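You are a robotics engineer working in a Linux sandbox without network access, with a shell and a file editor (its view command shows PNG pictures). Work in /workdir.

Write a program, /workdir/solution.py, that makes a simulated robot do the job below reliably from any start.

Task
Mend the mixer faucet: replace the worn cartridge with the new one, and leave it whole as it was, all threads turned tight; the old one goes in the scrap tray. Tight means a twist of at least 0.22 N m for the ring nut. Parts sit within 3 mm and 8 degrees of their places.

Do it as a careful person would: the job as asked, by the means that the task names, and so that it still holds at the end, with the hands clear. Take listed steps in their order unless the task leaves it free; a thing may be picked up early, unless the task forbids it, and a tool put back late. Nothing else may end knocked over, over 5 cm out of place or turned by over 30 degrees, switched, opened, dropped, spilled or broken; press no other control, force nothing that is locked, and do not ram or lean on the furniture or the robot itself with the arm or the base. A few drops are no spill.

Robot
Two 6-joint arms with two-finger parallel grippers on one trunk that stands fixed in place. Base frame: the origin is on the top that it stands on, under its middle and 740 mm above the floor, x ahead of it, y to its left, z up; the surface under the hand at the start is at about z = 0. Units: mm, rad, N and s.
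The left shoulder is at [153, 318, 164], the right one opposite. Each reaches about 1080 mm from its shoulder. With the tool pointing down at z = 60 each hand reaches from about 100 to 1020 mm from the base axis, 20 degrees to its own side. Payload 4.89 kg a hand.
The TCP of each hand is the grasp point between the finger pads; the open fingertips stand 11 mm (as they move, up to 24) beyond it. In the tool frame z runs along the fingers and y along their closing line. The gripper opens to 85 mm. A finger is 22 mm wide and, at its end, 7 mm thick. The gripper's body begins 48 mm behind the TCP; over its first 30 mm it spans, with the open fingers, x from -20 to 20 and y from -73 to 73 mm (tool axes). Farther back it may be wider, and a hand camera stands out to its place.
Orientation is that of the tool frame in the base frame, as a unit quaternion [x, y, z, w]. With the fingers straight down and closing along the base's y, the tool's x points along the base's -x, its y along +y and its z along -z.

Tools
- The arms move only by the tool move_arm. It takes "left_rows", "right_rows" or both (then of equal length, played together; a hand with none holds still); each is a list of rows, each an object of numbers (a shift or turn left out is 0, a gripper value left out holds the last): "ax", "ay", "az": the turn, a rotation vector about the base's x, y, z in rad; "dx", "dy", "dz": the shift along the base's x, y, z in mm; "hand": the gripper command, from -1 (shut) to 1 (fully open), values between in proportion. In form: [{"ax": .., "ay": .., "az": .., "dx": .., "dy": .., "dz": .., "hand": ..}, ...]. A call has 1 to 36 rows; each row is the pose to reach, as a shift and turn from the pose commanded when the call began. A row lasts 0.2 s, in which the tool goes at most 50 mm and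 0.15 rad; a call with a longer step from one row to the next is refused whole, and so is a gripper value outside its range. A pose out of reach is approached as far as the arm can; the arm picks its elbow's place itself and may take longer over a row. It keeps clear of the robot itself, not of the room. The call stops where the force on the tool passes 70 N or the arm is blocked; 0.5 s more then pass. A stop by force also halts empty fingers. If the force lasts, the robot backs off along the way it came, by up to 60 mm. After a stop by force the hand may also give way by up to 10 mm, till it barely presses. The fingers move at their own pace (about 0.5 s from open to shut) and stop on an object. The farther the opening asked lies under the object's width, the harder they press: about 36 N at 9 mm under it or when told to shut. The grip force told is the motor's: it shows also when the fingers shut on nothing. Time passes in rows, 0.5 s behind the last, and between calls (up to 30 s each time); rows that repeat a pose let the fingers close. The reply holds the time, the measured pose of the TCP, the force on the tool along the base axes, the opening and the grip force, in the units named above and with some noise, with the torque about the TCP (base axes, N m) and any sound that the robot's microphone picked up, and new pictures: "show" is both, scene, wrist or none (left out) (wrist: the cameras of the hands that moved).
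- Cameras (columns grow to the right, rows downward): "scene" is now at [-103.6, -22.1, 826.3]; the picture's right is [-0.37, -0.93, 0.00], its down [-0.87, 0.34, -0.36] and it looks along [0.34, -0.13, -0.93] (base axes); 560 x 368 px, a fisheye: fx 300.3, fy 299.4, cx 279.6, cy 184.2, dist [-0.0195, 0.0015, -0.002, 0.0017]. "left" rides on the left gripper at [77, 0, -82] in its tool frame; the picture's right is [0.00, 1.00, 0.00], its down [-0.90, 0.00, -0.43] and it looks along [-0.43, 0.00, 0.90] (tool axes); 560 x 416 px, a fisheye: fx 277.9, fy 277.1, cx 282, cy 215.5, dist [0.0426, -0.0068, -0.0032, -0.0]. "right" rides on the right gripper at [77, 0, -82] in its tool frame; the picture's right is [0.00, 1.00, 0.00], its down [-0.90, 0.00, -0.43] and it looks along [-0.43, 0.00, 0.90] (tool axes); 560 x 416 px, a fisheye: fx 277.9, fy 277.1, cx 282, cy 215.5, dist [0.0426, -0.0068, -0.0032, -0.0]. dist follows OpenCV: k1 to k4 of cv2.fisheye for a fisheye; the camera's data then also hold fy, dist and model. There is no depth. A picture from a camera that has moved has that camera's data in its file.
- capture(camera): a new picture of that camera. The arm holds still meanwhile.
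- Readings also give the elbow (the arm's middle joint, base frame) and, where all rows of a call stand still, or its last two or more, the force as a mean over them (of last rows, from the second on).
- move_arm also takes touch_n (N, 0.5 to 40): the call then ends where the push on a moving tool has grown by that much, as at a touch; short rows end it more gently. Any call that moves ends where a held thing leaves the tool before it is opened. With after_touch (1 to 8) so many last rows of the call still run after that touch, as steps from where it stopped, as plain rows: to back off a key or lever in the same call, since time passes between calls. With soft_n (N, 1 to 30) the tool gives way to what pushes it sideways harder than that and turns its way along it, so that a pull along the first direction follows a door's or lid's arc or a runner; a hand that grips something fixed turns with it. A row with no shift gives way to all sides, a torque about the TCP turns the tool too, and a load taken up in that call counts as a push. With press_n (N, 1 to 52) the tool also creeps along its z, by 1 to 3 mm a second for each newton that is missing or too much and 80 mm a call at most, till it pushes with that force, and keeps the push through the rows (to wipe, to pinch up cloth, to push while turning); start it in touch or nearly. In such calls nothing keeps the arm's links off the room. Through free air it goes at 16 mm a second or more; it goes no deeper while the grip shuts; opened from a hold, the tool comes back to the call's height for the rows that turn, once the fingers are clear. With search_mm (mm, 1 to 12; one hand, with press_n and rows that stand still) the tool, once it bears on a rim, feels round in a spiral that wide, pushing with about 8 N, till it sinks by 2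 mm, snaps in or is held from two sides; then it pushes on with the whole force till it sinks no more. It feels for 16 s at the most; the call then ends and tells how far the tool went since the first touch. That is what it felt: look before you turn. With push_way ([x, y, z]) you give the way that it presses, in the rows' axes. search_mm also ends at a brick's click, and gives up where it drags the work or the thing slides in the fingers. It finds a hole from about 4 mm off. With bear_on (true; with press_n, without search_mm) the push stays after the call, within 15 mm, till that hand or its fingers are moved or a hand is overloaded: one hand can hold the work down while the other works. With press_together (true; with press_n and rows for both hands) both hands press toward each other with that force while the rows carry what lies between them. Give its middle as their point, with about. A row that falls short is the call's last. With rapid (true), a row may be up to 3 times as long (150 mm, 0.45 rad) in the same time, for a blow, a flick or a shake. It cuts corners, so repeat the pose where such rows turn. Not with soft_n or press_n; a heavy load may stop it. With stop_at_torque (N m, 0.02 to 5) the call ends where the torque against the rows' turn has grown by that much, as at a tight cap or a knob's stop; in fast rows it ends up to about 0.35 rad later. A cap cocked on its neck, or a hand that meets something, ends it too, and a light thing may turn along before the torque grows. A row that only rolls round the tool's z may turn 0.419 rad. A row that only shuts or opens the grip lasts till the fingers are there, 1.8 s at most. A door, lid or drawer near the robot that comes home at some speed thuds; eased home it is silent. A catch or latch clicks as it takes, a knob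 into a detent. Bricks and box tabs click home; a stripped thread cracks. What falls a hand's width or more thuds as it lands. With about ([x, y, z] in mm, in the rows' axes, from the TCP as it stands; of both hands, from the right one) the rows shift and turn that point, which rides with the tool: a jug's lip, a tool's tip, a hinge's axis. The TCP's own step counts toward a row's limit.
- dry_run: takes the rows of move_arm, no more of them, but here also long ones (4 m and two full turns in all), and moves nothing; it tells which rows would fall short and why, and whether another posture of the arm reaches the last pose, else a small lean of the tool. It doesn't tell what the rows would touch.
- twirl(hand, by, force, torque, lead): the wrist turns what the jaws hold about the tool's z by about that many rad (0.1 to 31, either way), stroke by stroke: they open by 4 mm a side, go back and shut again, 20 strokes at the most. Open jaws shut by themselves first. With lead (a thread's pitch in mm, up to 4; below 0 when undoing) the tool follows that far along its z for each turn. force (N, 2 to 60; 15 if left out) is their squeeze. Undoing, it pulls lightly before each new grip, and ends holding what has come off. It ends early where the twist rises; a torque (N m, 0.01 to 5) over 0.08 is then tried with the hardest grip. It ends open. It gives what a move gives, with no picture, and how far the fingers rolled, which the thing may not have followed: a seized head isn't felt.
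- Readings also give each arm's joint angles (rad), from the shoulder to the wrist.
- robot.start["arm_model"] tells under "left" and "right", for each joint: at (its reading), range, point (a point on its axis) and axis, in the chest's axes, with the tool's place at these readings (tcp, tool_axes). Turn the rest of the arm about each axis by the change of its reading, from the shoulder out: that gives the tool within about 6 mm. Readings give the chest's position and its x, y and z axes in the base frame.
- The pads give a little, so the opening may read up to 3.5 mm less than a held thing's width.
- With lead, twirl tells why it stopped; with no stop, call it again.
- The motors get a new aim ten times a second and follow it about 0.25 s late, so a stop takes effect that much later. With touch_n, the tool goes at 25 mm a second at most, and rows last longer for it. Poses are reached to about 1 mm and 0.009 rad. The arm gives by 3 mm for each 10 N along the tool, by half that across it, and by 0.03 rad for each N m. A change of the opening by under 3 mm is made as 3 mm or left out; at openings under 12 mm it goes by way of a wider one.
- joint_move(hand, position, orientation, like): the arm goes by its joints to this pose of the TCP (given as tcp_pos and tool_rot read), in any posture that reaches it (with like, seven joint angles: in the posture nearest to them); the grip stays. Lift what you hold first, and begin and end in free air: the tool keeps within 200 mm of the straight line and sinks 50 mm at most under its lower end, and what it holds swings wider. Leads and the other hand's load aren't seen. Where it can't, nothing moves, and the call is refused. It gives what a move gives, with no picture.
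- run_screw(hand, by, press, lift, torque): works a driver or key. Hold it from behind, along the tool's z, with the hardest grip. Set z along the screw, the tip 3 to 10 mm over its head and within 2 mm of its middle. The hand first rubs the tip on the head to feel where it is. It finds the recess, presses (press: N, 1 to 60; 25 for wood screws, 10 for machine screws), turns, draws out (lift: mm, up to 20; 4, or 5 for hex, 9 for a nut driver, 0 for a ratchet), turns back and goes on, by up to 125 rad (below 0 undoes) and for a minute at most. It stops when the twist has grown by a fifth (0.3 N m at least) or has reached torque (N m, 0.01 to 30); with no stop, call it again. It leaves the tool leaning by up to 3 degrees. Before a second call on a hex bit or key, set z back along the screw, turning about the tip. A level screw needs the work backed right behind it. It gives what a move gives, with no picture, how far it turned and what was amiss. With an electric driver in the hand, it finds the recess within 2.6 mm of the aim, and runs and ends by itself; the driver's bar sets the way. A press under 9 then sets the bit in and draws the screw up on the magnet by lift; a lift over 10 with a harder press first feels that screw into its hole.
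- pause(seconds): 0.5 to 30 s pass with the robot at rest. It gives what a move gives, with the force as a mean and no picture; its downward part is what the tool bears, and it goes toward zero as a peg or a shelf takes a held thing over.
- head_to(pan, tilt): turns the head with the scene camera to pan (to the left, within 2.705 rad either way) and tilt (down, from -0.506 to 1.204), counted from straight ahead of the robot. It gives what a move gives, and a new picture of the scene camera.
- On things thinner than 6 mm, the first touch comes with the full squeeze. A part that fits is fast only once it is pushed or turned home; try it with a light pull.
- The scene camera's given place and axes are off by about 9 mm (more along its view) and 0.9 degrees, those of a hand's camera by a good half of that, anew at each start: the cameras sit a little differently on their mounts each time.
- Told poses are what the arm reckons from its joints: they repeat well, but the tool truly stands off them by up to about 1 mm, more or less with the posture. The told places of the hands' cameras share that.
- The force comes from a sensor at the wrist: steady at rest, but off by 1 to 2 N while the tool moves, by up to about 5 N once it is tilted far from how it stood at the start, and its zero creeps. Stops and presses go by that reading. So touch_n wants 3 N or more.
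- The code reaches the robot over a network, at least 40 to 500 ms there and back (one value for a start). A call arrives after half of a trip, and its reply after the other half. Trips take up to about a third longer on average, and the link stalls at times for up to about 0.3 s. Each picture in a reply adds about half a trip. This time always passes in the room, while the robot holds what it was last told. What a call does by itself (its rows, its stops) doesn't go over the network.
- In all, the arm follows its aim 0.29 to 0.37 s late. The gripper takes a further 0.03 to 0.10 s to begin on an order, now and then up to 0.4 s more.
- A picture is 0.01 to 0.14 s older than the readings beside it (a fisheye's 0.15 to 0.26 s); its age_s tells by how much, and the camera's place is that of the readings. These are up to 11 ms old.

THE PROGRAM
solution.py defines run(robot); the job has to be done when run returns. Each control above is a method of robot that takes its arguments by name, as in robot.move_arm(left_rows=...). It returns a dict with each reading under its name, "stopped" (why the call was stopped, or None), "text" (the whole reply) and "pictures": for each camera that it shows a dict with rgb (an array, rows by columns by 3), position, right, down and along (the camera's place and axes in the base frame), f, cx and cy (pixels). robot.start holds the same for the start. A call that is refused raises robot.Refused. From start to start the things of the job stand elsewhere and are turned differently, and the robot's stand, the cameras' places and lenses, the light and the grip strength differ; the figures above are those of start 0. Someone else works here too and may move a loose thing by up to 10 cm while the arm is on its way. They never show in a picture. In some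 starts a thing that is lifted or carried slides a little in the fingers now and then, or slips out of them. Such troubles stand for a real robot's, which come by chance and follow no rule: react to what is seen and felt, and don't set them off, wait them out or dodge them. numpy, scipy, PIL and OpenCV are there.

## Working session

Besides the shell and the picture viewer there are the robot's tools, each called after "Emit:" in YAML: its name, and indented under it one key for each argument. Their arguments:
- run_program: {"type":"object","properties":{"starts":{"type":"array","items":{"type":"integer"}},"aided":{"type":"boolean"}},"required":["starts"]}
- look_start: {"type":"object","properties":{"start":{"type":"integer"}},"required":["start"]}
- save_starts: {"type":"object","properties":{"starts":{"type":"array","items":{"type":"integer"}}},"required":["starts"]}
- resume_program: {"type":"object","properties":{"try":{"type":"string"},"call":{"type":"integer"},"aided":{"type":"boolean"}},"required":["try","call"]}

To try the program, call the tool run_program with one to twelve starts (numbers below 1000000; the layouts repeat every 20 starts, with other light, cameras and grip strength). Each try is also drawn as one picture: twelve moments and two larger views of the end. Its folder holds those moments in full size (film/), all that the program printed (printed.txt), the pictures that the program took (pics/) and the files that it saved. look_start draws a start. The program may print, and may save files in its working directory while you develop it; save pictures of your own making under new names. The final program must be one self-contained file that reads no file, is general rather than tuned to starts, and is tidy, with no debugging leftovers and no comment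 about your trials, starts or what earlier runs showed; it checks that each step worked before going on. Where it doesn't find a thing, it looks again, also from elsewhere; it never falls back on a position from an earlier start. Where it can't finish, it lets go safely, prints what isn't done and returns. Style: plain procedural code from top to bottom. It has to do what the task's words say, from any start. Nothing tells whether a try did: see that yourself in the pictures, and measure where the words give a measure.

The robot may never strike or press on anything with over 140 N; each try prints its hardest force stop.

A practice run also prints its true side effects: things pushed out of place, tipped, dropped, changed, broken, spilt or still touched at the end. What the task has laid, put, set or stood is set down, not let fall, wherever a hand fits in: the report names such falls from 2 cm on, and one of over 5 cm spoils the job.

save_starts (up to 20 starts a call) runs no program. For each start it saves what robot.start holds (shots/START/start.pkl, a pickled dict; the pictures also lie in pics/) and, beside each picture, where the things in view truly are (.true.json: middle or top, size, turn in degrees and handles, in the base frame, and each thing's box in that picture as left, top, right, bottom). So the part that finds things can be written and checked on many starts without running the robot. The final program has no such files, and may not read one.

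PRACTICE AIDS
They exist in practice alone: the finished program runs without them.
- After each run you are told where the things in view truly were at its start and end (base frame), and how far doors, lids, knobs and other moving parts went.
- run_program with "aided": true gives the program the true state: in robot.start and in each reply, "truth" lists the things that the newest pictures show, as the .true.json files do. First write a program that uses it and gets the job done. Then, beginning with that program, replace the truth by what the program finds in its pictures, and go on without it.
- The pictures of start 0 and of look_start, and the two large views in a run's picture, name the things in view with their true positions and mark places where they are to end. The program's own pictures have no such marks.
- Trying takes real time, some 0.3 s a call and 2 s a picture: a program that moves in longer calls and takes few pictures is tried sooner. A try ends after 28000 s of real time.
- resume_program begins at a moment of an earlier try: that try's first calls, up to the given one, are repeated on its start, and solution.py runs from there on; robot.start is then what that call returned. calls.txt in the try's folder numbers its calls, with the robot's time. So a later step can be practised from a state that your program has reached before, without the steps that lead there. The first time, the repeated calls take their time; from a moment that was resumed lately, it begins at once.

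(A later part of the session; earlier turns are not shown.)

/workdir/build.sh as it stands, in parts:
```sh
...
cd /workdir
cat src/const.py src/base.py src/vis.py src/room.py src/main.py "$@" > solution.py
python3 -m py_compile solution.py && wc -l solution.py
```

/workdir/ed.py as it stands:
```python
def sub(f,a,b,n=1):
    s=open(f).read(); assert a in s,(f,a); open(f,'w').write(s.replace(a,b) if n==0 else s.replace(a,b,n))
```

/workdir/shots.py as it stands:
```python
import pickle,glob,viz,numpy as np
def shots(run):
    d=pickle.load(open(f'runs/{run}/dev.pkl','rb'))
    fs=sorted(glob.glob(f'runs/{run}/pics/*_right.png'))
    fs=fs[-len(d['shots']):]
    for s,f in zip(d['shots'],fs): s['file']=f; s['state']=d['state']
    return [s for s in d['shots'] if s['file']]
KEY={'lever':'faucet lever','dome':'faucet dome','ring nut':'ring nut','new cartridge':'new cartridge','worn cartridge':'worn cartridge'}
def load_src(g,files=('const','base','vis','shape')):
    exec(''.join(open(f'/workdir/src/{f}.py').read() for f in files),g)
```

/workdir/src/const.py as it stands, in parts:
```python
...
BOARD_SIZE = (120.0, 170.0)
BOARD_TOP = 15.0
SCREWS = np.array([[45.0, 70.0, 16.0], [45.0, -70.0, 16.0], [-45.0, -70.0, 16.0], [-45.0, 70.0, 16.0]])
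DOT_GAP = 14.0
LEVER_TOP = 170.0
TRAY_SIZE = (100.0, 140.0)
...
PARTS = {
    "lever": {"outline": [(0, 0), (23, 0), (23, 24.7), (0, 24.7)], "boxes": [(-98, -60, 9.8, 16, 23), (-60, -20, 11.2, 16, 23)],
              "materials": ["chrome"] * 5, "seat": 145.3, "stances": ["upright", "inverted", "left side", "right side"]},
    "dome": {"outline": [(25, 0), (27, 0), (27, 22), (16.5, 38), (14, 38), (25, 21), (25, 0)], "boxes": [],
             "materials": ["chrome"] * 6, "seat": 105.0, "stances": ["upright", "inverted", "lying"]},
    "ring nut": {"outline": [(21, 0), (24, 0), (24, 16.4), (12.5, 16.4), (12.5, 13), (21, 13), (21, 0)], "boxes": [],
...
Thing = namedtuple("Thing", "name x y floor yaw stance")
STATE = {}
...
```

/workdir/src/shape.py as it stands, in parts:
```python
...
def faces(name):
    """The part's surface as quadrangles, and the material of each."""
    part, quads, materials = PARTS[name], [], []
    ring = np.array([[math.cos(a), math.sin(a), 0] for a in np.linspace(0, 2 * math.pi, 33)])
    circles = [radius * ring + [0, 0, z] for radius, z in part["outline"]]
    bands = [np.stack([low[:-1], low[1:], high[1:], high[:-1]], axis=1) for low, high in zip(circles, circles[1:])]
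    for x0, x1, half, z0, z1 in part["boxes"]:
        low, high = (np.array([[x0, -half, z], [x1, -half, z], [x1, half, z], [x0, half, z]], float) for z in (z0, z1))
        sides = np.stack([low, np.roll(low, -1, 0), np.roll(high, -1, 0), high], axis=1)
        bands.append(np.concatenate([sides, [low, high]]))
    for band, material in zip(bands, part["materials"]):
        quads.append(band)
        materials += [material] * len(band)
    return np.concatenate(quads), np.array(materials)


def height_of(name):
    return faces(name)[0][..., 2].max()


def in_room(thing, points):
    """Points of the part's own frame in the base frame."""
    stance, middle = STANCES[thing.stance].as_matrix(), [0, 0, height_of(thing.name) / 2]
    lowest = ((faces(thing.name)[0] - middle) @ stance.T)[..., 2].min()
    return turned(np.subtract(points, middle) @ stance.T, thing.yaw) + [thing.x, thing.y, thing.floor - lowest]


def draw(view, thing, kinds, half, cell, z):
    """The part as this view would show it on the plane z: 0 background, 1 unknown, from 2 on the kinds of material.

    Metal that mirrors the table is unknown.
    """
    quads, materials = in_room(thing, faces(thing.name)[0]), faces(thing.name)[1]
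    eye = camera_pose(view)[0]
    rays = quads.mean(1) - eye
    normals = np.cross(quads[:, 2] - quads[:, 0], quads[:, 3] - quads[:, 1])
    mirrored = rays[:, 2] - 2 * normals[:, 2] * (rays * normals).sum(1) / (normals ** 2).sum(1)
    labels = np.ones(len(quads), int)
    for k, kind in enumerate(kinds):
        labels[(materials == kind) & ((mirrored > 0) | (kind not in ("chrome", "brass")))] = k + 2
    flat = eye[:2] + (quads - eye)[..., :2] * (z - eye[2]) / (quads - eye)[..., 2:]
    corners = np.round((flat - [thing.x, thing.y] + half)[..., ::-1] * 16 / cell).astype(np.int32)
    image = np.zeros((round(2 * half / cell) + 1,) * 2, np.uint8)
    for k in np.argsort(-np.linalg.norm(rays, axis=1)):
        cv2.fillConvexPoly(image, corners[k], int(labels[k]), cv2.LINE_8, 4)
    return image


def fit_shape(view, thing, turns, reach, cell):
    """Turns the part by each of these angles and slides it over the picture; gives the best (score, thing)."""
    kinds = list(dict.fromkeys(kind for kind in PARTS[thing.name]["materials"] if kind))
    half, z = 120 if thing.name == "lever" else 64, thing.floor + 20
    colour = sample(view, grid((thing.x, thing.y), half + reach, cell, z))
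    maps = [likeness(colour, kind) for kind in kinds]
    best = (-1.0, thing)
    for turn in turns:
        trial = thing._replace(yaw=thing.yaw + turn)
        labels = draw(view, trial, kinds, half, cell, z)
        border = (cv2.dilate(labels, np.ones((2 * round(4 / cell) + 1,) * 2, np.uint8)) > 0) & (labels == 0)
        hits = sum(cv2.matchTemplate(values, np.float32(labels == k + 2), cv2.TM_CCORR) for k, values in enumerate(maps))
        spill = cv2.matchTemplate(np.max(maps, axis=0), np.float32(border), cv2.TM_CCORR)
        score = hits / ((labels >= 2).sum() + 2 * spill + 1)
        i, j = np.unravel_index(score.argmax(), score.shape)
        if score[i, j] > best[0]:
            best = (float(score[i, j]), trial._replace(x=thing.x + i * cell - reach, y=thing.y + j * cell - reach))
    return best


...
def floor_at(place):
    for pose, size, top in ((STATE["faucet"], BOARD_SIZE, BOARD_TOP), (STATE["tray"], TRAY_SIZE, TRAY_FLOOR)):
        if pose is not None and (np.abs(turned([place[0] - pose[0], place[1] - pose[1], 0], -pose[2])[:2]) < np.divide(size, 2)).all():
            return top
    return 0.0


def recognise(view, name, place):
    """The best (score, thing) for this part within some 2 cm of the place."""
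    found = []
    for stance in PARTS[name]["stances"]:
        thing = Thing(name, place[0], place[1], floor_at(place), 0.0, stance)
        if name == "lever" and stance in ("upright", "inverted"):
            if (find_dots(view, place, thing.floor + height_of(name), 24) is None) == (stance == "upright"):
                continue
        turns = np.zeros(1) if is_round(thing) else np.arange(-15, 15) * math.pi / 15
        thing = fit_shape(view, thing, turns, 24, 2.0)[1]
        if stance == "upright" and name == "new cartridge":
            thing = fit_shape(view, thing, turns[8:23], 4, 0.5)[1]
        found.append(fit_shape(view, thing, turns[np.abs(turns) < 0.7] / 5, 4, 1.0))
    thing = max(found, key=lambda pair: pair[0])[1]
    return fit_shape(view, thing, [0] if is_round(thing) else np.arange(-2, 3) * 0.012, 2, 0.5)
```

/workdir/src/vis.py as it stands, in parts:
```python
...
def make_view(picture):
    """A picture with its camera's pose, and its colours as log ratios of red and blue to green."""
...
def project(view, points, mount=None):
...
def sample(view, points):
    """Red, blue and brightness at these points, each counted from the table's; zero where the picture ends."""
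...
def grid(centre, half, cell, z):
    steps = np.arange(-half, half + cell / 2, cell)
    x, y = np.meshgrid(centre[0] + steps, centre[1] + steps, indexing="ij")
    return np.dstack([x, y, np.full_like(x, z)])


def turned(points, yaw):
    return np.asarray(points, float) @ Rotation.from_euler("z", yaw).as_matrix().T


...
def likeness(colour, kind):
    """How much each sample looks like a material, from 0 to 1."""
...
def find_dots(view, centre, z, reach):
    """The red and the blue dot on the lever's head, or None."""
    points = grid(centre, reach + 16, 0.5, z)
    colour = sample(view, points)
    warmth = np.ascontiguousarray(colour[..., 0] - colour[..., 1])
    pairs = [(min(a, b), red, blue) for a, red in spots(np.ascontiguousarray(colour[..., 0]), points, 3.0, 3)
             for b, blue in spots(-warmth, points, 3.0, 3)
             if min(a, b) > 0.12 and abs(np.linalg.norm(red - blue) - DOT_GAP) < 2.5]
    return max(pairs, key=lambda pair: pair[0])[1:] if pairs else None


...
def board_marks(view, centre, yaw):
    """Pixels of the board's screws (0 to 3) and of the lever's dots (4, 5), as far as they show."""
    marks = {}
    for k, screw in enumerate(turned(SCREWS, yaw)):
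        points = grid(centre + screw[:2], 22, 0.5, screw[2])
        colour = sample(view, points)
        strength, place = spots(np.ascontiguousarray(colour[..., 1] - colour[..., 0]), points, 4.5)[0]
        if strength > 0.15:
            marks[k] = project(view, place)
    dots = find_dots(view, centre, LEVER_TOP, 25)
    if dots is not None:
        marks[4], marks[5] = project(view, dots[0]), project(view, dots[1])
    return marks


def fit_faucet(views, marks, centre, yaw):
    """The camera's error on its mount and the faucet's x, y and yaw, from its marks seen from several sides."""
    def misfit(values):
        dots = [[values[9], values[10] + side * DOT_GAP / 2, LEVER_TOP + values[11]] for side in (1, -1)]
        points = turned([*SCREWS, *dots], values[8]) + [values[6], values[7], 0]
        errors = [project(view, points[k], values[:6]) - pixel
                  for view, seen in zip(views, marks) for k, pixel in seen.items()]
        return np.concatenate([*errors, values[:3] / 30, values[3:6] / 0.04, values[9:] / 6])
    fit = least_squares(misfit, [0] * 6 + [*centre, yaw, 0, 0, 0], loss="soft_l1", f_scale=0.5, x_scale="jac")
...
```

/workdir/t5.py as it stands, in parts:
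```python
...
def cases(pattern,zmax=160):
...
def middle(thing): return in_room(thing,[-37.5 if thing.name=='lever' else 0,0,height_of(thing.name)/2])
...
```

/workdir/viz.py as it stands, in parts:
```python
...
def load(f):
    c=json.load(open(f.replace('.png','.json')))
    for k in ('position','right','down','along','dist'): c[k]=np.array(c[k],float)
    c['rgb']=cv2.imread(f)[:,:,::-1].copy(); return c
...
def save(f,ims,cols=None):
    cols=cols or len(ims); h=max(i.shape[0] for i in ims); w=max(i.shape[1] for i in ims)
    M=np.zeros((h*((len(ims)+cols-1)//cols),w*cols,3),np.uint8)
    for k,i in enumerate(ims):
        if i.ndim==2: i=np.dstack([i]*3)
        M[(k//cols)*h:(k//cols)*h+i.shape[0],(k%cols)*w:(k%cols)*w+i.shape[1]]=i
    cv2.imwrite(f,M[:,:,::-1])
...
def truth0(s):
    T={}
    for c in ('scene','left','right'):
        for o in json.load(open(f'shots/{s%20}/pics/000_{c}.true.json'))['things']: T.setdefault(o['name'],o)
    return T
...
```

View /workdir/tmp/a.png

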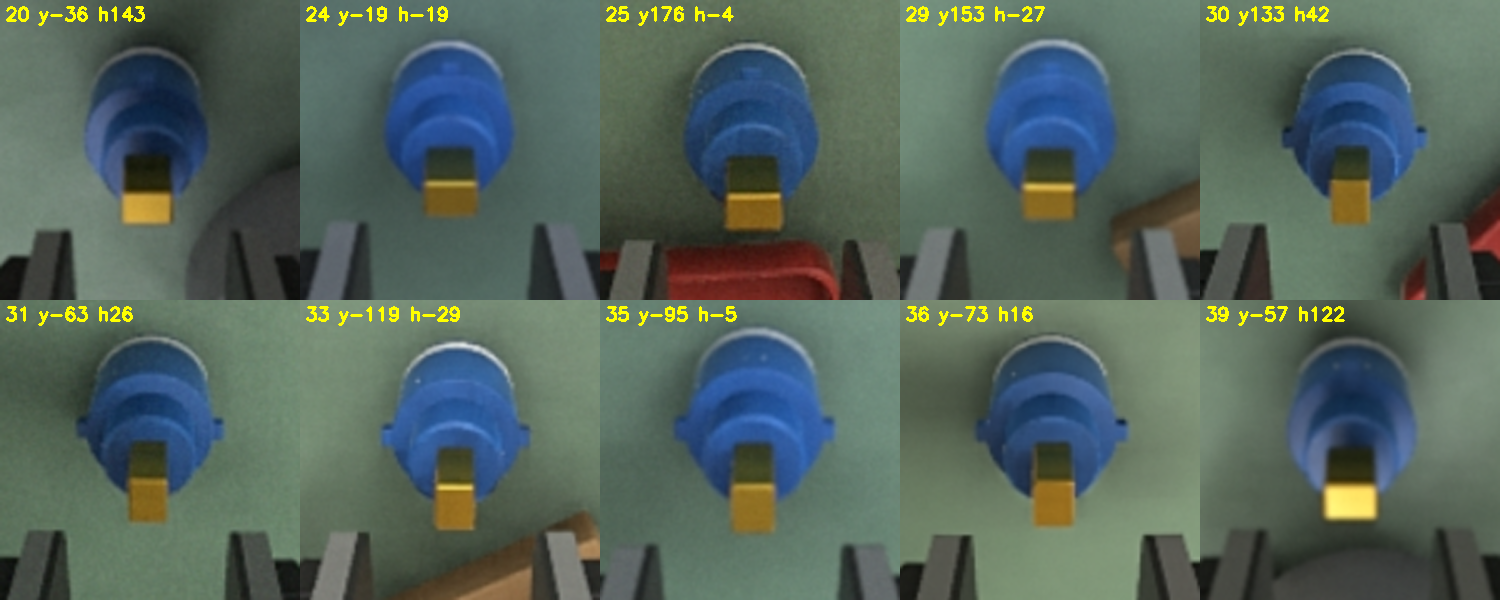

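View /workdir/start0/pics/000_scene.png

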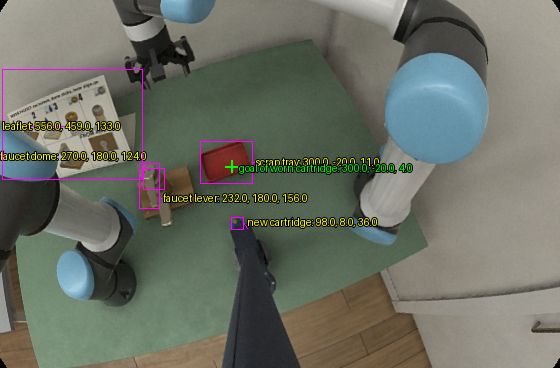

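```bash
cd /workdir && python3 - <<'E'
from ed import sub
sub('src/shape.py','''        border = (cv2.dilate(labels, np.ones((2 * round(4 / cell) + 1,) * 2, np.uint8)) > 0) & (labels == 0)
        hits = sum(cv2.matchTemplate(values, np.float32(labels == k + 2), cv2.TM_CCORR) for k, values in enumerate(maps))
        spill = cv2.matchTemplate(np.max(maps, axis=0), np.float32(border), cv2.TM_CCORR)
        score = hits / ((labels >= 2).sum() + 2 * spill + 1)
''','''        scores, weights = [], []
        for k, values in enumerate(maps):
            inside = labels == k + 2
            border = (cv2.dilate(np.uint8(inside), np.ones((2 * round(4 / cell) + 1,) * 2)) > 0) & ~inside & (labels != 1)
            hits, spill = (cv2.matchTemplate(values, np.float32(mask), cv2.TM_CCORR) for mask in (inside, border))
            scores.append(hits / (inside.sum() + spill + 1))
            weights.append(math.sqrt(inside.sum() + 1))
        score = np.average(scores, axis=0, weights=weights)
''')
E
cat > t7.py <<'E'
from t5 import *
from collections import defaultdict
R=defaultdict(list)
for pat in sys.argv[1].split(','):
  for run,sh,name,t in cases(pat):
    if len(sys.argv)>2 and name not in sys.argv[2:]: continue
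    if sh['by'][0]!='look' or sh['opening']<28: continue
    v=make_view(viz.load(sh['file'])); place=np.array(t['centre'][:2])+[7,-5]
    if name=='lever':
        a=math.radians(t['yaw']+90); place=place+37.5*np.array([math.cos(a),math.sin(a)])
    sc,th=recognise(v,name,place)
    e=turned([*(middle(th)[:2]-t['centre'][:2]),0],-sh['pose'][3])[:2]
    R[name,th.stance].append((*e,sc,(math.degrees(th.yaw)-t['yaw']-90+90)%180-90,run))
for k,l in sorted(R.items()):
    a=np.array([x[:4] for x in l]); print(k,len(l),'mean',a.mean(0).round(2),'sd',a.std(0).round(2),'minscore %.2f'%a[:,2].min(),'maxyaw %.0f'%abs(a[:,3]).max())
runs=defaultdict(list)
for k,l in R.items():
    for x in l:
        if k[0]!='lever': runs[x[4]].append(x[:2])
print(' '.join('%s%s'%(r[-2:],np.mean(l,0).round(1)) for r,l in sorted(runs.items())))
E
python3 t7.py '015_*,016_*'
```

```text
('dome', 'inverted') 3 mean [-1.    0.    0.72 52.33] sd [4.10e-01 8.20e-01 2.00e-02 2.31e+01] minscore 0.69 maxyaw 85
('dome', 'lying') 1 mean [-35.     2.95   0.84  -5.51] sd [0. 0. 0. 0.] minscore 0.84 maxyaw 6
('dome', 'upright') 25 mean [-1.68 -0.06  0.93 -3.32] sd [ 0.99  0.75  0.02 11.45] minscore 0.88 maxyaw 42
('lever', 'inverted') 1 mean [6.   0.13 0.62 0.18] sd [0. 0. 0. 0.] minscore 0.62 maxyaw 0
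('lever', 'left side') 3 mean [-2.81 -0.09  0.73 -5.53] sd [ 0.46  5.36  0.12 15.08] minscore 0.64 maxyaw 26
('lever', 'right side') 4 mean [-5.75 -1.94  0.72  2.98] sd [ 2.83  7.9   0.1  16.2 ] minscore 0.64 maxyaw 31
('lever', 'upright') 27 mean [-3.84  0.1   0.88  0.04] sd [0.97 0.87 0.01 0.55] minscore 0.86 maxyaw 1
('new cartridge', 'lying') 17 mean [-1.5   0.32  0.83 23.37] sd [1.340e+00 9.800e-01 3.000e-02 4.304e+01] minscore 0.77 maxyaw 90
('new cartridge', 'upright') 23 mean [-3.43 -0.11  0.83 -2.56] sd [ 1.07  0.69  0.02 11.81] minscore 0.76 maxyaw 32
('ring nut', 'inverted') 3 mean [ -2.75  -0.33   0.73 -63.67] sd [ 1.06  0.47  0.3  16.03] minscore 0.31 maxyaw 75
('ring nut', 'lying') 10 mean [-24.08  -7.24   0.57 -52.11] sd [2.39 1.64 0.04 7.61] minscore 0.49 maxyaw 63
('ring nut', 'upright') 21 mean [ -2.99   0.09   0.84 -18.43] sd [ 0.76  0.74  0.08 45.51] minscore 0.64 maxyaw 66
('worn cartridge', 'lying') 12 mean [-1.42  0.08  0.92 -0.33] sd [0.76 0.76 0.01 1.07] minscore 0.91 maxyaw 3
('worn cartridge', 'upright') 11 mean [-0.7   0.2   0.75 31.09] sd [ 0.86  0.59  0.03 10.07] minscore 0.71 maxyaw 45
t1[-9.9 -3.2] 10[-2.6  0. ] 11[-2.6  0.6] 12[-9.  -2.4] 14[-6.1 -1.4] t2[-2.2 -0.2] t3[-8.8 -2.7] t6[-5.5 -0.6] t7[-10.1  -2.5] t8[-3.   0.5] t9[-2.2 -0.1] 20[-0.7  0.3] 24[-2.2 -0.2] 25[-0.6 -1. ] 29[-1.9  0.2] 30[-1.4  0. ] 31[-3.1 -0.4] 33[-2.  -0.1] 35[-6.1  1.1] 36[-3.6 -0.1] 39[-2.2 -0.1]
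```

```bash
cd /workdir && cat > t8.py <<'E'
from t5 import *
def overlay(sh,name,t,stance,yaw=None,S=4,half=50,thing=None):
    c=viz.load(sh['file']); v=make_view(c)
    if thing is None:
        th=Thing(name,0,0,floor_at(t['centre']),math.radians(t['yaw']+90) if yaw is None else yaw,stance)
        d=np.array(t['centre'][:2])-middle(th)[:2]; th=th._replace(x=d[0],y=d[1])
    else: th=thing
    p=project(v,middle(th)); x,y=int(p[0]),int(p[1])
    im=cv2.resize(np.pad(c['rgb'],((half,half),(half,half),(0,0)))[y:y+2*half,x:x+2*half],None,fx=S,fy=S,interpolation=cv2.INTER_CUBIC)
    Q=project(v,in_room(th,faces(name)[0])); Q=(Q-[x-half,y-half]+0.5)*S-0.5
    n=32*(len(PARTS[name]['outline'])-1)
    for k,q in enumerate(Q):
        if k<n:
            if k%2==0: cv2.circle(im,tuple(np.round(q[0]).astype(int)),1,(255,0,255),-1)
        else: cv2.polylines(im,[np.round(q).astype(np.int32)],True,(255,255,0),1)
    return im
if __name__=='__main__':
    ims=[];seen={}
    for run,sh,name,t in cases('015_*'):
        if sh['by'][0]!='look' or sh['opening']<28 or t['tilt']>3 or run[-2:] not in('t9','t2'): continue
        if (run,name) in seen or name=='worn cartridge': continue
        seen[run,name]=1
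        ims.append(overlay(sh,name,t,'upright',half=50 if name!='lever' else 100,S=4 if name!='lever' else 2))
    viz.save('tmp/a.png',ims[:8],4)
E
python3 t8.py
```

```text
(no output)
```

View /workdir/tmp/a.png

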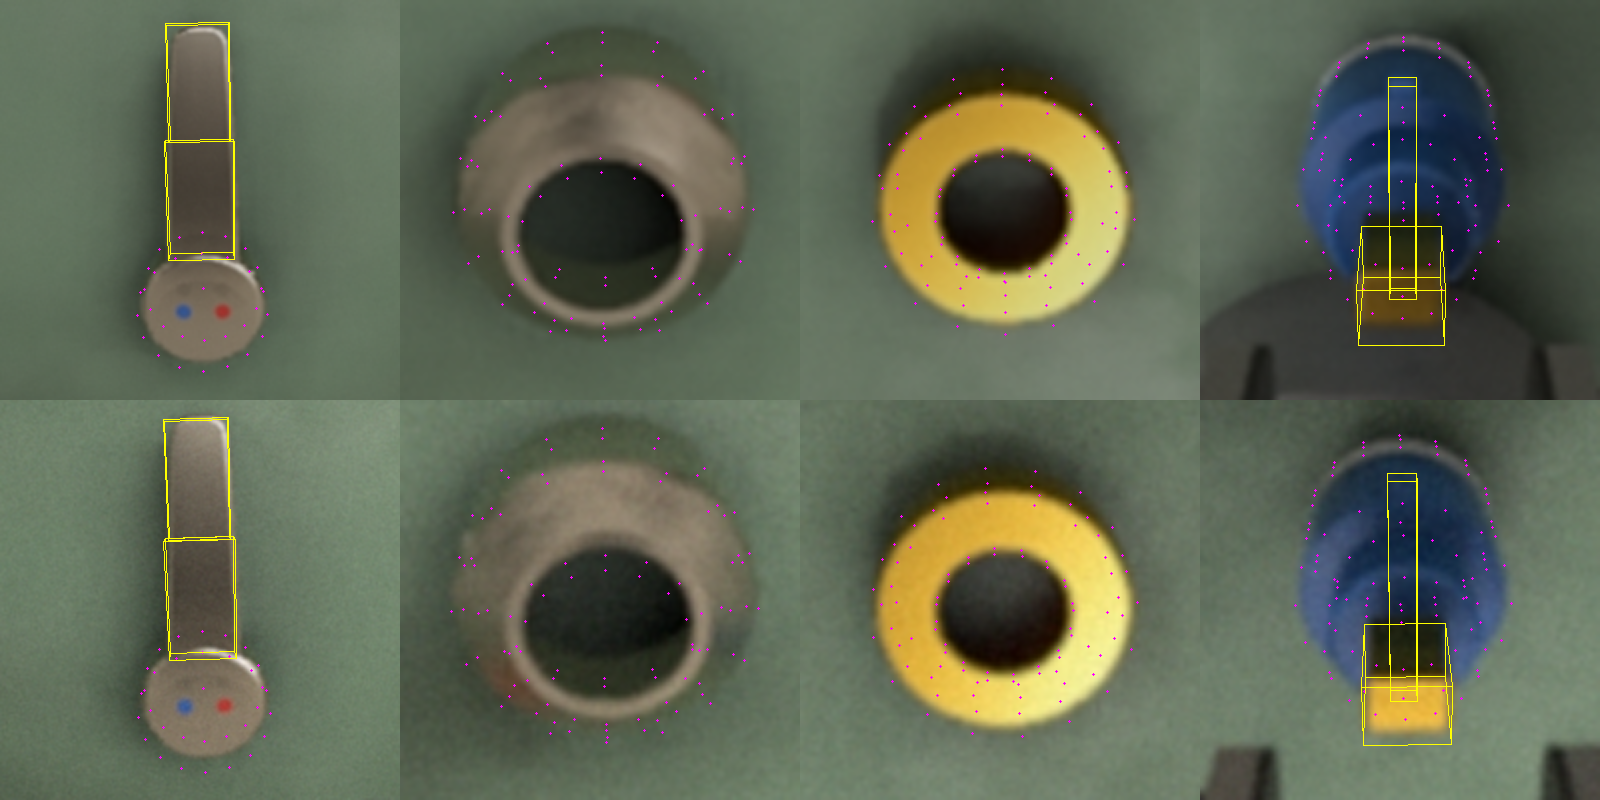

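```bash
cd /workdir && cat > t9.py <<'E'
from t5 import *
M=[]
for run in sorted(glob.glob('runs/01[56]*')):
    S=shots(run[5:]); st=S[0]['state']; M.append(st['mount'])
    s=int(run.split('start')[1]); T=viz.truth0(s)
    d=T.get('faucet dome')
    print(run[-10:],st['mount'][:3].round(1),np.degrees(st['mount'][3:]).round(2),st['faucet'][:2].round(1),d and d['centre'])
M=np.array(M);print(M[:,:3].mean(0),M[:,:3].std(0),np.degrees(M[:,3:]).mean(0),np.degrees(M[:,3:]).std(0))
E
python3 t9.py; cat runs/015_start9/pics/004_right.json
```

```text
{"position": [362.4, -200.1, 500.6], "right": [-0.0016, 1.0, 0.0024], "down": [0.9029, 0.0004, 0.4299], "along": [0.4299, 0.0028, -0.9029], "f": 277.9, "cx": 282.0, "cy": 215.5, "fy": 277.1, "dist": [0.0426, -0.0068, -0.0032, -0.0], "model": "fisheye", "age_s": 0.173}Traceback (most recent call last):
  File "/workdir/t9.py", line 7, in <module>
    print(run[-10:],st['mount'][:3].round(1),np.degrees(st['mount'][3:]).round(2),st['faucet'][:2].round(1),d and d['centre'])
                                                                                  ~~^^^^^^^^^^
KeyError: 'faucet'
```

```bash
cd /workdir && sed -i "s/M.append(st\['mount'\])/\n    if 'faucet' not in st: continue\n    M.append(st['mount'])/; s/st=S\[0\]\['state'\]; /st=S[0]['state']/" t9.py && python3 t9.py; grep -h '"f"' runs/015_start*/pics/004_right.json | python3 -c "
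import sys,re
print(set(re.findall(r'\"f\": [\d.]+, \"cx\": [\d.]+, \"cy\": [\d.]+',sys.stdin.read())))"
```

```text
015_start1 [-4.4 -6.  12.1] [-0.15  0.41  0.49] [369.7 129.9] [370.0, 130.0, 124.0]
15_start10 [ 1.3 -3.7 -0.7] [-0.49 -0.17  0.25] [320.4 180. ] [320.0, 180.0, 124.0]
15_start11 [ 4.5 -3.2 15.2] [ 0.08  0.16 -0.08] [369.9  30. ] [370.0, 30.0, 124.0]
15_start12 [-1.1 -2.6  5.5] [ 0.14 -0.25  0.71] [370.2 130. ] [370.0, 130.0, 124.0]
15_start14 [-2.6 -4.6 11.7] [0.43 0.1  0.14] [319.9 179.9] [320.0, 180.0, 124.0]
015_start2 [ 1.5 -3.7 -3.1] [ 0.25 -0.41  0.03] [268.4  81.5] [270.0, 80.0, 124.0]
015_start3 [-5.4 -1.8 -2.6] [-0.38  0.33  0.33] [369.5  80.2] [370.0, 80.0, 124.0]
015_start6 [-0.1  1.1  5.2] [-0.13  0.24  0.68] [369.8  79.8] [370.0, 80.0, 124.0]
015_start7 [-2.7  1.2  6.3] [ 0.19  0.13 -0.12] [270.2  80.1] [270.0, 80.0, 124.0]
015_start8 [ 4.1 -5.2  7.9] [0.16 0.26 0.89] [269.5 130. ] [270.0, 130.0, 124.0]
015_start9 [-1.8 -1.8  0.8] [0.22 0.22 0.57] [370.   80.1] [370.0, 80.0, 124.0]
16_start20 [-1.9 -2.2 -7.5] [0.38 0.47 0.04] [269.8 180.4] [270.0, 180.0, 124.0]
16_start24 [-1.9  3.8  1.2] [-0.11 -0.05 -0.34] [369.1 129.4] [370.0, 130.0, 124.0]
16_start25 [-2.6 -0.9  8. ] [-0.39  0.13  0.09] [371.1  29.7] [370.0, 30.0, 124.0]
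16_start29 [ 1.4 -0.   0.9] [-0.51  0.08 -0.21] [369.8  80. ] [370.0, 80.0, 124.0]
16_start30 [ 5.4  2.2 -5.4] [-0.03 -0.26 -0.09] [320.1 179.8] [320.0, 180.0, 124.0]
16_start31 [ 1.4 -6.  -2. ] [-0.61  0.2  -0.39] [370.   29.8] [370.0, 30.0, 124.0]
16_start33 [ 1.  -2.8 -0.9] [ 0.22  0.12 -0.01] [220.  30.] [220.0, 30.0, 124.0]
16_start35 [ 2.4 -5.6 12.8] [-0.41  0.04  0.12] [369.9  29.6] [370.0, 30.0, 124.0]
16_start36 [-1.5 -3.   3.8] [-0.19  0.21  0.35] [369.3  79.4] [370.0, 80.0, 124.0]
16_start39 [ 1.4 -0.4  0.6] [0.04 0.31 0.33] [269.6  79.9] [270.0, 80.0, 124.0]
[-0.07566725 -2.14419122  3.31992912] [2.80444537 2.67035621 6.13473552] [-0.06119957  0.1073814   0.17932456] [0.3011702  0.22174972 0.34117586]
{'"f": 277.9, "cx": 282.0, "cy": 215.5'}
```

```bash
cd /workdir && cat > t10.py <<'E'
from t5 import *
out={}
for run in sorted(glob.glob('runs/01[56]*')):
    S=shots(run[5:]); st=S[0]['state']
    if 'faucet' not in st: continue
    STATE.update(st)
    views=[make_view(viz.load(s['file'])) for s in S[:6]]
    centre,yaw=st['faucet'][:2],st['faucet'][2]
    marks=[board_marks(v,centre,yaw) for v in views]
    def misfit(values):
        dots = [[values[9], values[10] + side * values[14] / 2, LEVER_TOP] for side in (1, -1)]
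        scr=np.array([[a*values[12],b*values[13],values[11]] for a,b in ((1,1),(1,-1),(-1,-1),(-1,1))])
        points = turned([*scr, *dots], values[8]) + [values[6], values[7], 0]
        errors = [project(view, points[k], values[:6]) - pixel for view, seen in zip(views, marks) for k, pixel in seen.items()]
        return np.concatenate([*errors, values[:3] / 300, values[3:6] / 0.4])
    fit = least_squares(misfit, [0] * 6 + [*centre, yaw, 0, 0, 16,45,70,14], loss="soft_l1", f_scale=0.5, x_scale="jac")
    out[run]=fit.x
A=np.array(list(out.values()));np.set_printoptions(suppress=True,precision=2);print(A.mean(0));print(A.std(0))
E
python3 t10.py
```

```text
[ -0.07  -0.54  -0.14  -0.     0.     0.   331.84  96.67  -0.    -0.83
  -0.11  19.82  45.03  69.99  14.02]
[ 2.8   2.64  6.15  0.01  0.    0.01 48.24 52.19  0.    0.19  0.18  0.53
  0.07  0.13  0.04]
```

```bash
cd /workdir && python3 - <<'E'
from ed import sub
sub('src/const.py','SCREWS = np.array([[45.0, 70.0, 16.0], [45.0, -70.0, 16.0], [-45.0, -70.0, 16.0], [-45.0, 70.0, 16.0]])\nDOT_GAP = 14.0\nLEVER_TOP = 170.0',
'''SCREWS = np.array([[45.0, 70.0, 19.8], [45.0, -70.0, 19.8], [-45.0, -70.0, 19.8], [-45.0, 70.0, 19.8]])
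DOTS = np.array([[-0.8, 7.0, 170.0], [-0.8, -7.0, 170.0]])''')
sub('src/vis.py','abs(np.linalg.norm(red - blue) - DOT_GAP) < 2.5','abs(np.linalg.norm(red - blue) - math.dist(*DOTS)) < 2.5')
sub('src/vis.py','find_dots(view, centre, LEVER_TOP, 25)','find_dots(view, centre, DOTS[0, 2], 25)')
sub('src/vis.py','''        dots = [[values[9], values[10] + side * DOT_GAP / 2, LEVER_TOP + values[11]] for side in (1, -1)]
        points = turned([*SCREWS, *dots], values[8]) + [values[6], values[7], 0]''','''        points = turned([*SCREWS, *(DOTS + values[9:])], values[8]) + [values[6], values[7], 0]''')
sub('src/vis.py','values[9:] / 6','values[9:] / 2')
E
cat > recal.py <<'E'
from shots import *
load_src(globals())
import os
for run in sorted(glob.glob('runs/01[56]*')):
    d=pickle.load(open(run+'/dev.pkl','rb')); st=d['state']
    if 'faucet' not in st: continue
    S=shots(run[5:]); STATE.update(st)
    views=[make_view(viz.load(s['file'])) for s in S[:6]]
    centre,yaw=st['faucet'][:2],st['faucet'][2]
    marks=[board_marks(v,centre,yaw) for v in views]
    st['mount'],st['faucet'],mis=fit_faucet(views,marks,centre,yaw)
    STATE.update(st)
    pickle.dump(d,open(run+'/dev.pkl','wb'))
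    r=[]
    for z in np.arange(13,23,1.):
        P=turned(grid((0,0),50,1,z),yaw)+[*centre,0]; P=P+turned([0,0,0],0)
        G=np.stack(np.meshgrid(np.arange(-66,66.),np.arange(-91,91.),indexing='ij'),-1); P=turned(np.dstack([G,np.full(G.shape[:2],z)]),st['faucet'][2])+[*st['faucet'][:2],0]
        ins=(np.abs(G)<[60,85]).all(-1); ring=(np.abs(G)>[54,79]).any(-1)
        W=np.min([np.maximum(likeness(sample(v,P),'wood'),1-likeness(sample(v,P),'table')) for v in views[3:]],0)
        r.append((W[ins&ring].mean()-W[~ins].mean()))
    print(run[-2:],st['faucet'][:2].round(1),'%.2f'%mis,13+np.argmax(r),end=' | ')
E
python3 recal.py; python3 t8.py
```

```text
t1 [370.6 130. ] 0.07 22 | 10 [320.2 179.4] 0.10 22 | 11 [369.1  30.6] 0.11 22 | 12 [369.9 130.1] 0.10 22 | 14 [320.8 180.4] 0.09 22 | t2 [269.9  80.4] 0.12 22 | t3 [369.5  79.3] 0.11 22 | t6 [369.   78.6] 0.16 22 | t7 [270.4  79.9] 0.11 22 | t8 [269.7 130.7] 0.12 21 | t9 [368.8  81. ] 0.14 22 | 20 [270.5 181.7] 0.17 22 | 24 [369.1 129.4] 0.07 22 | 25 [371.1  29.7] 0.12 22 | 29 [369.4  79.7] 0.07 22 | 30 [320.8 180.8] 0.11 22 | 31 [369.8  29.2] 0.11 22 | 33 [220.9  29.9] 0.11 22 | 35 [369.6  30.3] 0.17 22 | 36 [369.4  79.5] 0.12 22 | 39 [269.9  79.7] 0.09 22 | 
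```

View /workdir/tmp/a.png

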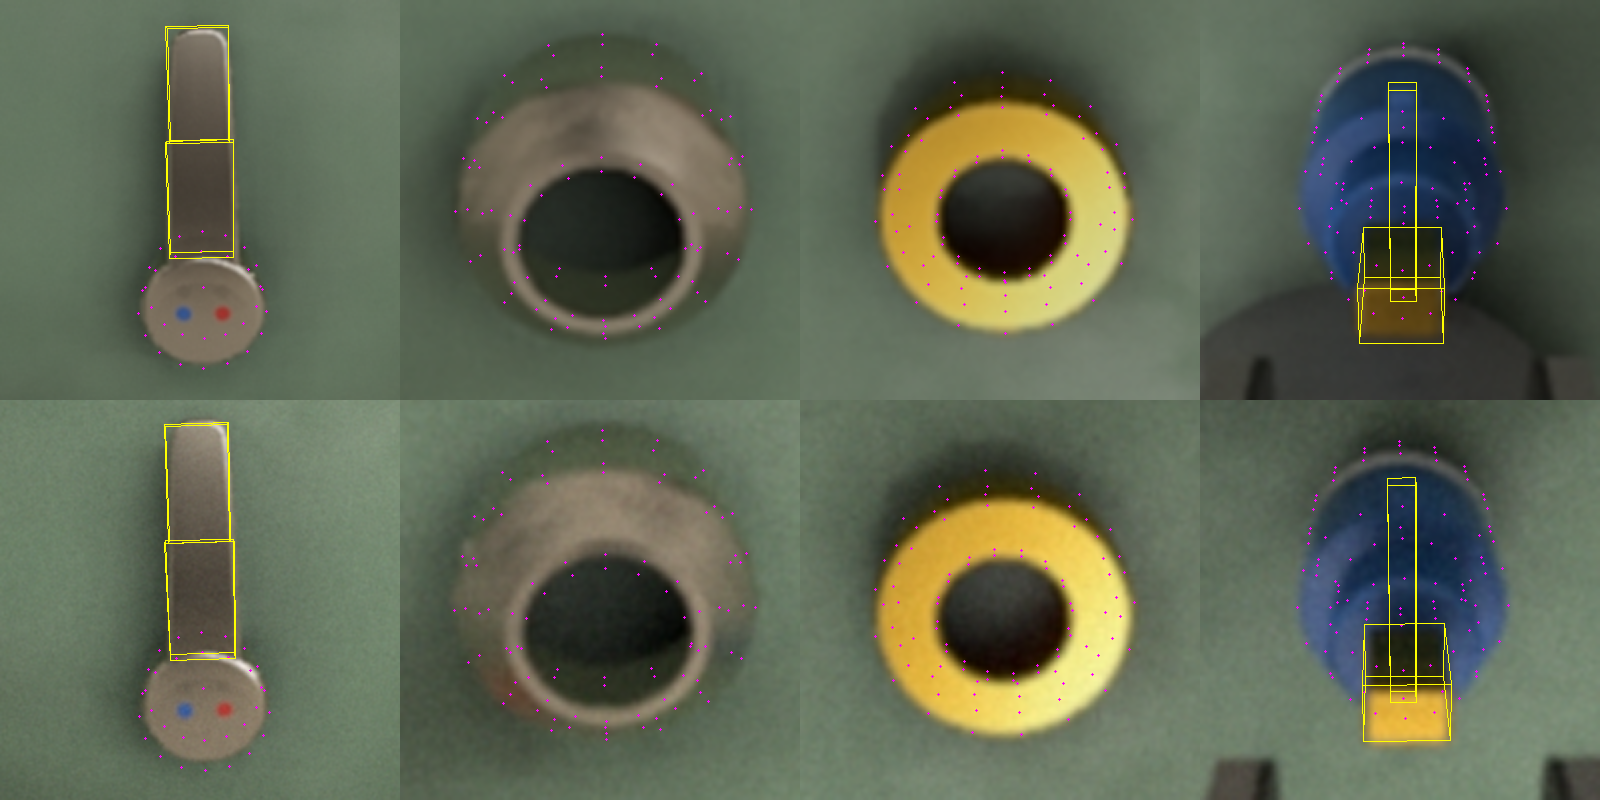

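```bash
cd /workdir && cat > t11.py <<'E'
from t8 import *
S=shots('015_start9'); STATE.update(S[0]['state']); f=STATE['faucet']
ims=[]
for sh in (S[3],S[5],S[1]):
    c=viz.load(sh['file']); v=make_view(c); im=cv2.resize(c['rgb'],None,fx=3,fy=3,interpolation=cv2.INTER_CUBIC)
    for z,col in ((18,(255,0,255)),(0,(0,255,255))):
        P=[[x,y,z] for x in np.linspace(-60,60,9) for y in (-85,85)]+[[x,y,z] for y in np.linspace(-85,85,11) for x in (-60,60)]
        for p in project(v,turned(P,f[2])+[*f[:2],0]): cv2.circle(im,tuple(np.round((p+.5)*3-.5).astype(int)),1,col,-1)
    p=(project(v,np.array([*f[:2],18.]))*3).astype(int)
    ims.append(np.pad(im,((400,400),(400,400),(0,0)))[p[1]+400-300:p[1]+400+300,p[0]+400-300:p[0]+400+300])
viz.save('tmp/a.png',ims)
ims=[]
for run,sh,name,t in cases('016_*'):
    if name=='lever' and t['tilt']>100 :
        ims.append(overlay(sh,name,t,'inverted',yaw=math.radians(t['yaw']+90),half=100,S=2)); print(t)
for run,sh,name,t in cases('016_*'):
    if name=='dome' and t['tilt']>100 :
        ims.append(overlay(sh,name,t,'inverted',half=50,S=4))
viz.save('tmp/b.png',ims[:8],4)
E
python3 t11.py | head -3; grep -h "## fell" runs/016*/log.txt | cut -c1-100 | awk '{print}' | grep -v "new cart\|worn" | head -30
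```

```text
{'name': 'faucet lever', 'centre': [470.0, -344.0, 13.0], 'size': [46.0, 121.0, 25.0], 'yaw': 180.0, 'tilt': 180, 'foot_top_z': [0.0, 25.0]}
{'name': 'faucet lever', 'centre': [470.0, -344.0, 13.0], 'size': [46.0, 121.0, 25.0], 'yaw': 180.0, 'tilt': 180, 'foot_top_z': [0.0, 25.0]}
{'name': 'faucet lever', 'centre': [367.0, 263.0, 13.0], 'size': [46.0, 121.0, 25.0], 'yaw': -66.0, 'tilt': 180, 'foot_top_z': [0.0, 25.0]}
## fell lever [520.00 70.00] [[427.00 226.00 17.00] 121.00 90]
## fell dome [450.00 80.00] [[468.00 96.00 19.00] -48.00 0]
## fell ring nut [440.00 -20.00] [[440.00 -19.00 8.00] -135.00 0]
## fell lever [230.00 170.00] [[227.00 164.00 13.00] -35.00 0]
## fell lever [540.00 -230.00] [[470.00 -344.00 13.00] 180.00 180]
## fell dome [490.00 -180.00] [[537.00 -185.00 19.00] -93.00 0]
## fell ring nut [580.00 -300.00] [[749.00 -398.00 8.00] 156.00 0]
## fell lever [340.00 -110.00] [[281.00 -86.00 13.00] -104.00 0]
## fell dome [570.00 80.00] [[680.00 -1.00 19.00] 54.00 180]
## fell ring nut [570.00 80.00] [[484.00 167.00 8.00] 127.00 0]
## fell lever [230.00 170.00] [[367.00 263.00 13.00] -66.00 180]
## fell dome [200.00 170.00] [[40.00 75.00 19.00] -55.00 0]
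## fell ring nut [200.00 170.00] [[190.00 232.00 24.00] 8.00 90]
## fell lever [350.00 -330.00] [[313.00 -267.00 13.00] 131.00 180]
## fell dome [430.00 -320.00] [[208.00 -372.00 19.00] 103.00 0]
## fell ring nut [420.00 -320.00] [[371.00 -320.00 8.00] 156.00 0]
## fell dome [220.00 170.00] [[264.00 86.00 19.00] 5.00 180]
## fell ring nut [280.00 -160.00] [[279.00 -159.00 8.00] -156.00 0]
## fell lever [330.00 -280.00] [[394.00 -419.00 13.00] 20.00 0]
## fell ring nut [580.00 20.00] [[636.00 20.00 8.00] -15.00 180]
```

View /workdir/tmp/a.png

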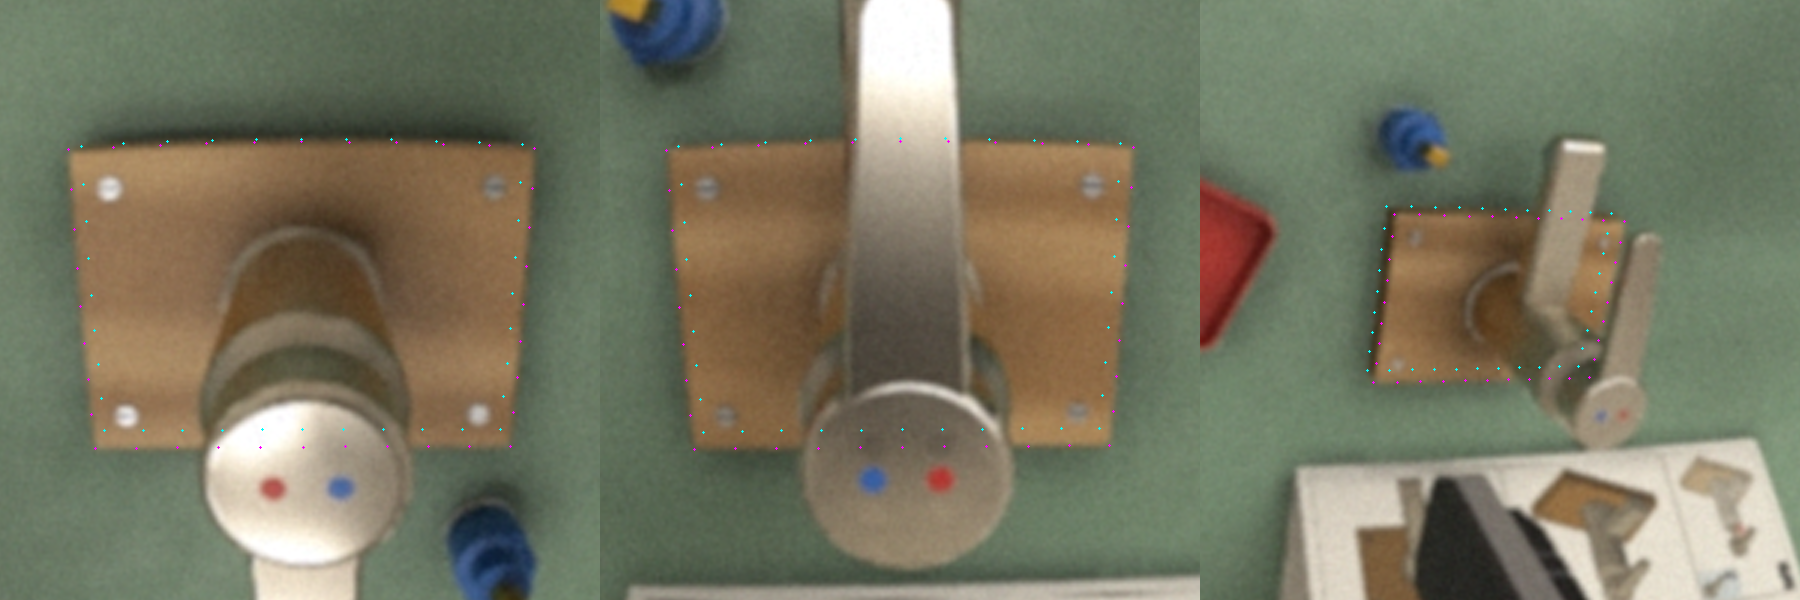

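View /workdir/tmp/b.png

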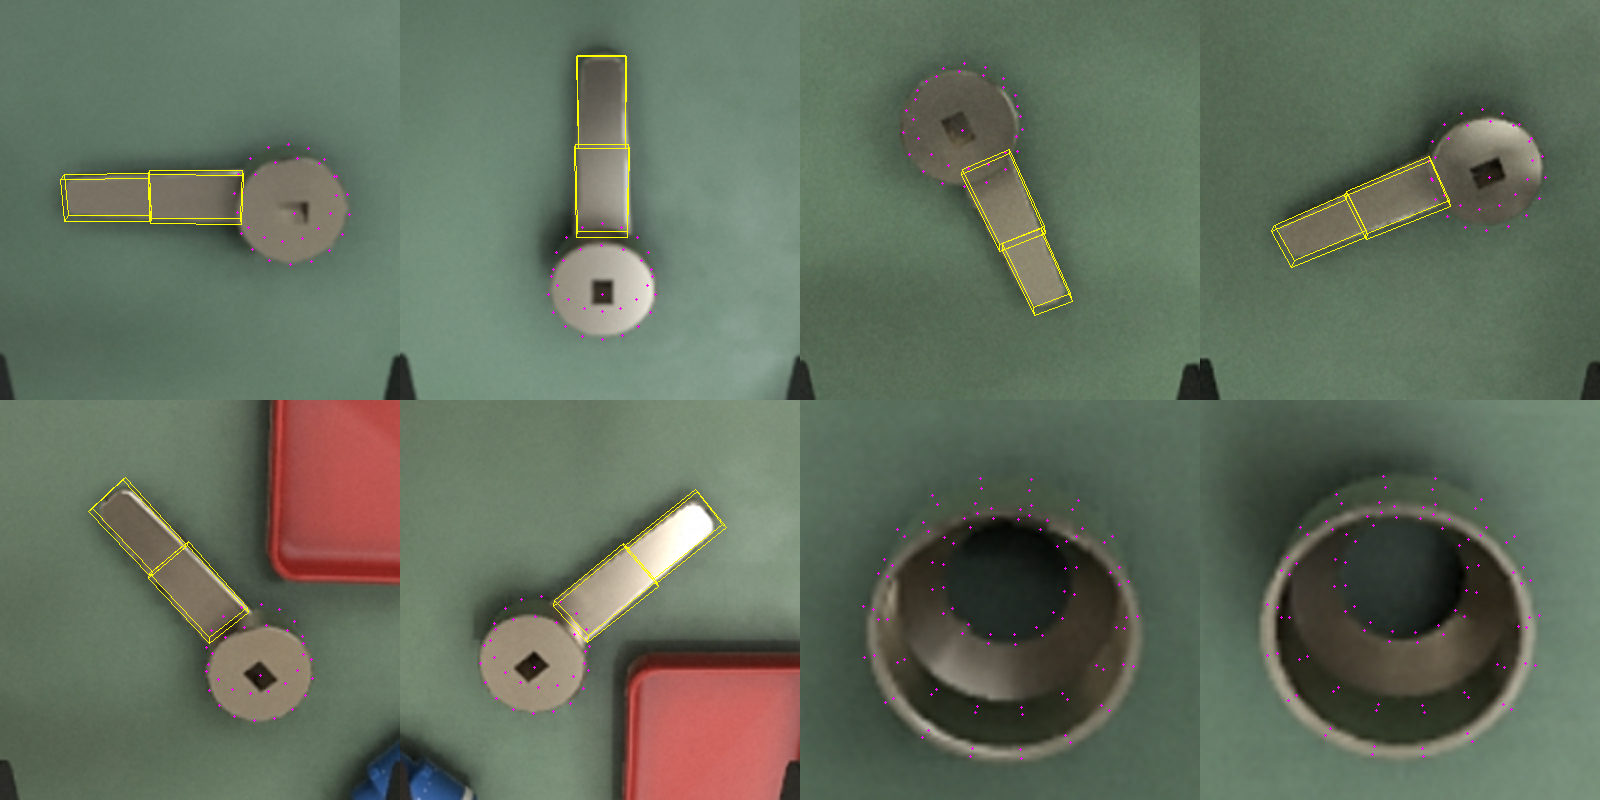

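```bash
cd /workdir
python3 - <<'E'
from ed import sub
sub('src/const.py','BOARD_TOP = 15.0','BOARD_TOP = 18.0')
sub('src/shape.py','bands.append(np.concatenate([sides, [low, high]]))','bands.append(np.concatenate([sides, [low[::-1], high]]))')
sub('src/shape.py','''    for k in np.argsort(-np.linalg.norm(rays, axis=1)):
        cv2.fillConvexPoly(image, corners[k], int(labels[k]), cv2.LINE_8, 4)''','''    for k in np.argsort(-np.linalg.norm(rays, axis=1)):
        if rays[k] @ normals[k] < 0:
            cv2.fillConvexPoly(image, corners[k], int(labels[k]), cv2.LINE_8, 4)''')
sub('src/shape.py','''            border = (cv2.dilate(np.uint8(inside), np.ones((2 * round(4 / cell) + 1,) * 2)) > 0) & ~inside & (labels != 1)
''','''            near = cv2.distanceTransform(np.uint8(~inside), cv2.DIST_L2, 3) * cell
            border = ~inside * np.where(labels == 1, W[0], np.where(near < 4, W[1], W[2] * (near < W[3])))
''')
sub('src/shape.py','thing = fit_shape(view, thing, turns, 24, 2.0)[1]','thing = fit_shape(view, thing, turns, 44 if name == "lever" else 24, 2.0)[1]')
sub('src/shape.py','''        if name == "lever" and stance in ("upright", "inverted"):
            if (find_dots(view, place, thing.floor + height_of(name), 24) is None) == (stance == "upright"):
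                continue
''','')
sub('src/shape.py','''        if stance == "upright" and name == "new cartridge":
''','''        if name == "lever" and stance in ("upright", "inverted"):
            if (find_dots(view, (thing.x, thing.y), thing.floor + height_of(name), 6) is None) == (stance == "upright"):
                continue
        if stance == "upright" and name == "new cartridge":
''')
E
cat > t7.py <<'E'
from t5 import *
from collections import defaultdict
W=eval(sys.argv[2])
R=defaultdict(list)
for pat in sys.argv[1].split(','):
  for run,sh,name,t in cases(pat,240):
    if len(sys.argv)>3 and name not in sys.argv[3:]: continue
    if sh['opening']<28 or not ({'sight','look_from'}&set(sh['by'])): continue
    v=make_view(viz.load(sh['file'])); place=np.array(t['centre'][:2])+[7,-5]
    sc,th=recognise(v,name,place)
    e=turned([*(middle(th)[:2]-t['centre'][:2]),0],-sh['pose'][3])[:2]
    R[name,45*round(t['tilt']/45),th.stance].append((*e,sc,(math.degrees(th.yaw)-t['yaw']-90+90)%180-90,run))
for k,l in sorted(R.items()):
    a=np.array([x[:4] for x in l]); print(k,len(l),'mean',a.mean(0)[:3].round(2),'sd',a.std(0)[:2].round(1),'min %.2f'%a[:,2].min(),'yaw %.0f'%abs(a[:,3]).max())
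E
(python3 t7.py '015_*,016_*' '(0.3,2,1,10)' > tmp/o1.txt &  python3 t7.py '015_*,016_*' '(0.15,2,0.5,14)' > tmp/o2.txt; wait); cat tmp/o1.txt; echo; cat tmp/o2.txt
```

```text
Traceback (most recent call last):
  File "/workdir/t7.py", line 10, in <module>
    sc,th=recognise(v,name,place)
          ~~~~~~~~~^^^^^^^^^^^^^^
  File "<string>", line 487, in recognise
  File "<string>", line 459, in fit_shape
NameError: name 'W' is not defined
Traceback (most recent call last):
  File "/workdir/t7.py", line 10, in <module>
    sc,th=recognise(v,name,place)
          ~~~~~~~~~^^^^^^^^^^^^^^
  File "<string>", line 487, in recognise
  File "<string>", line 459, in fit_shape
NameError: name 'W' is not defined
```

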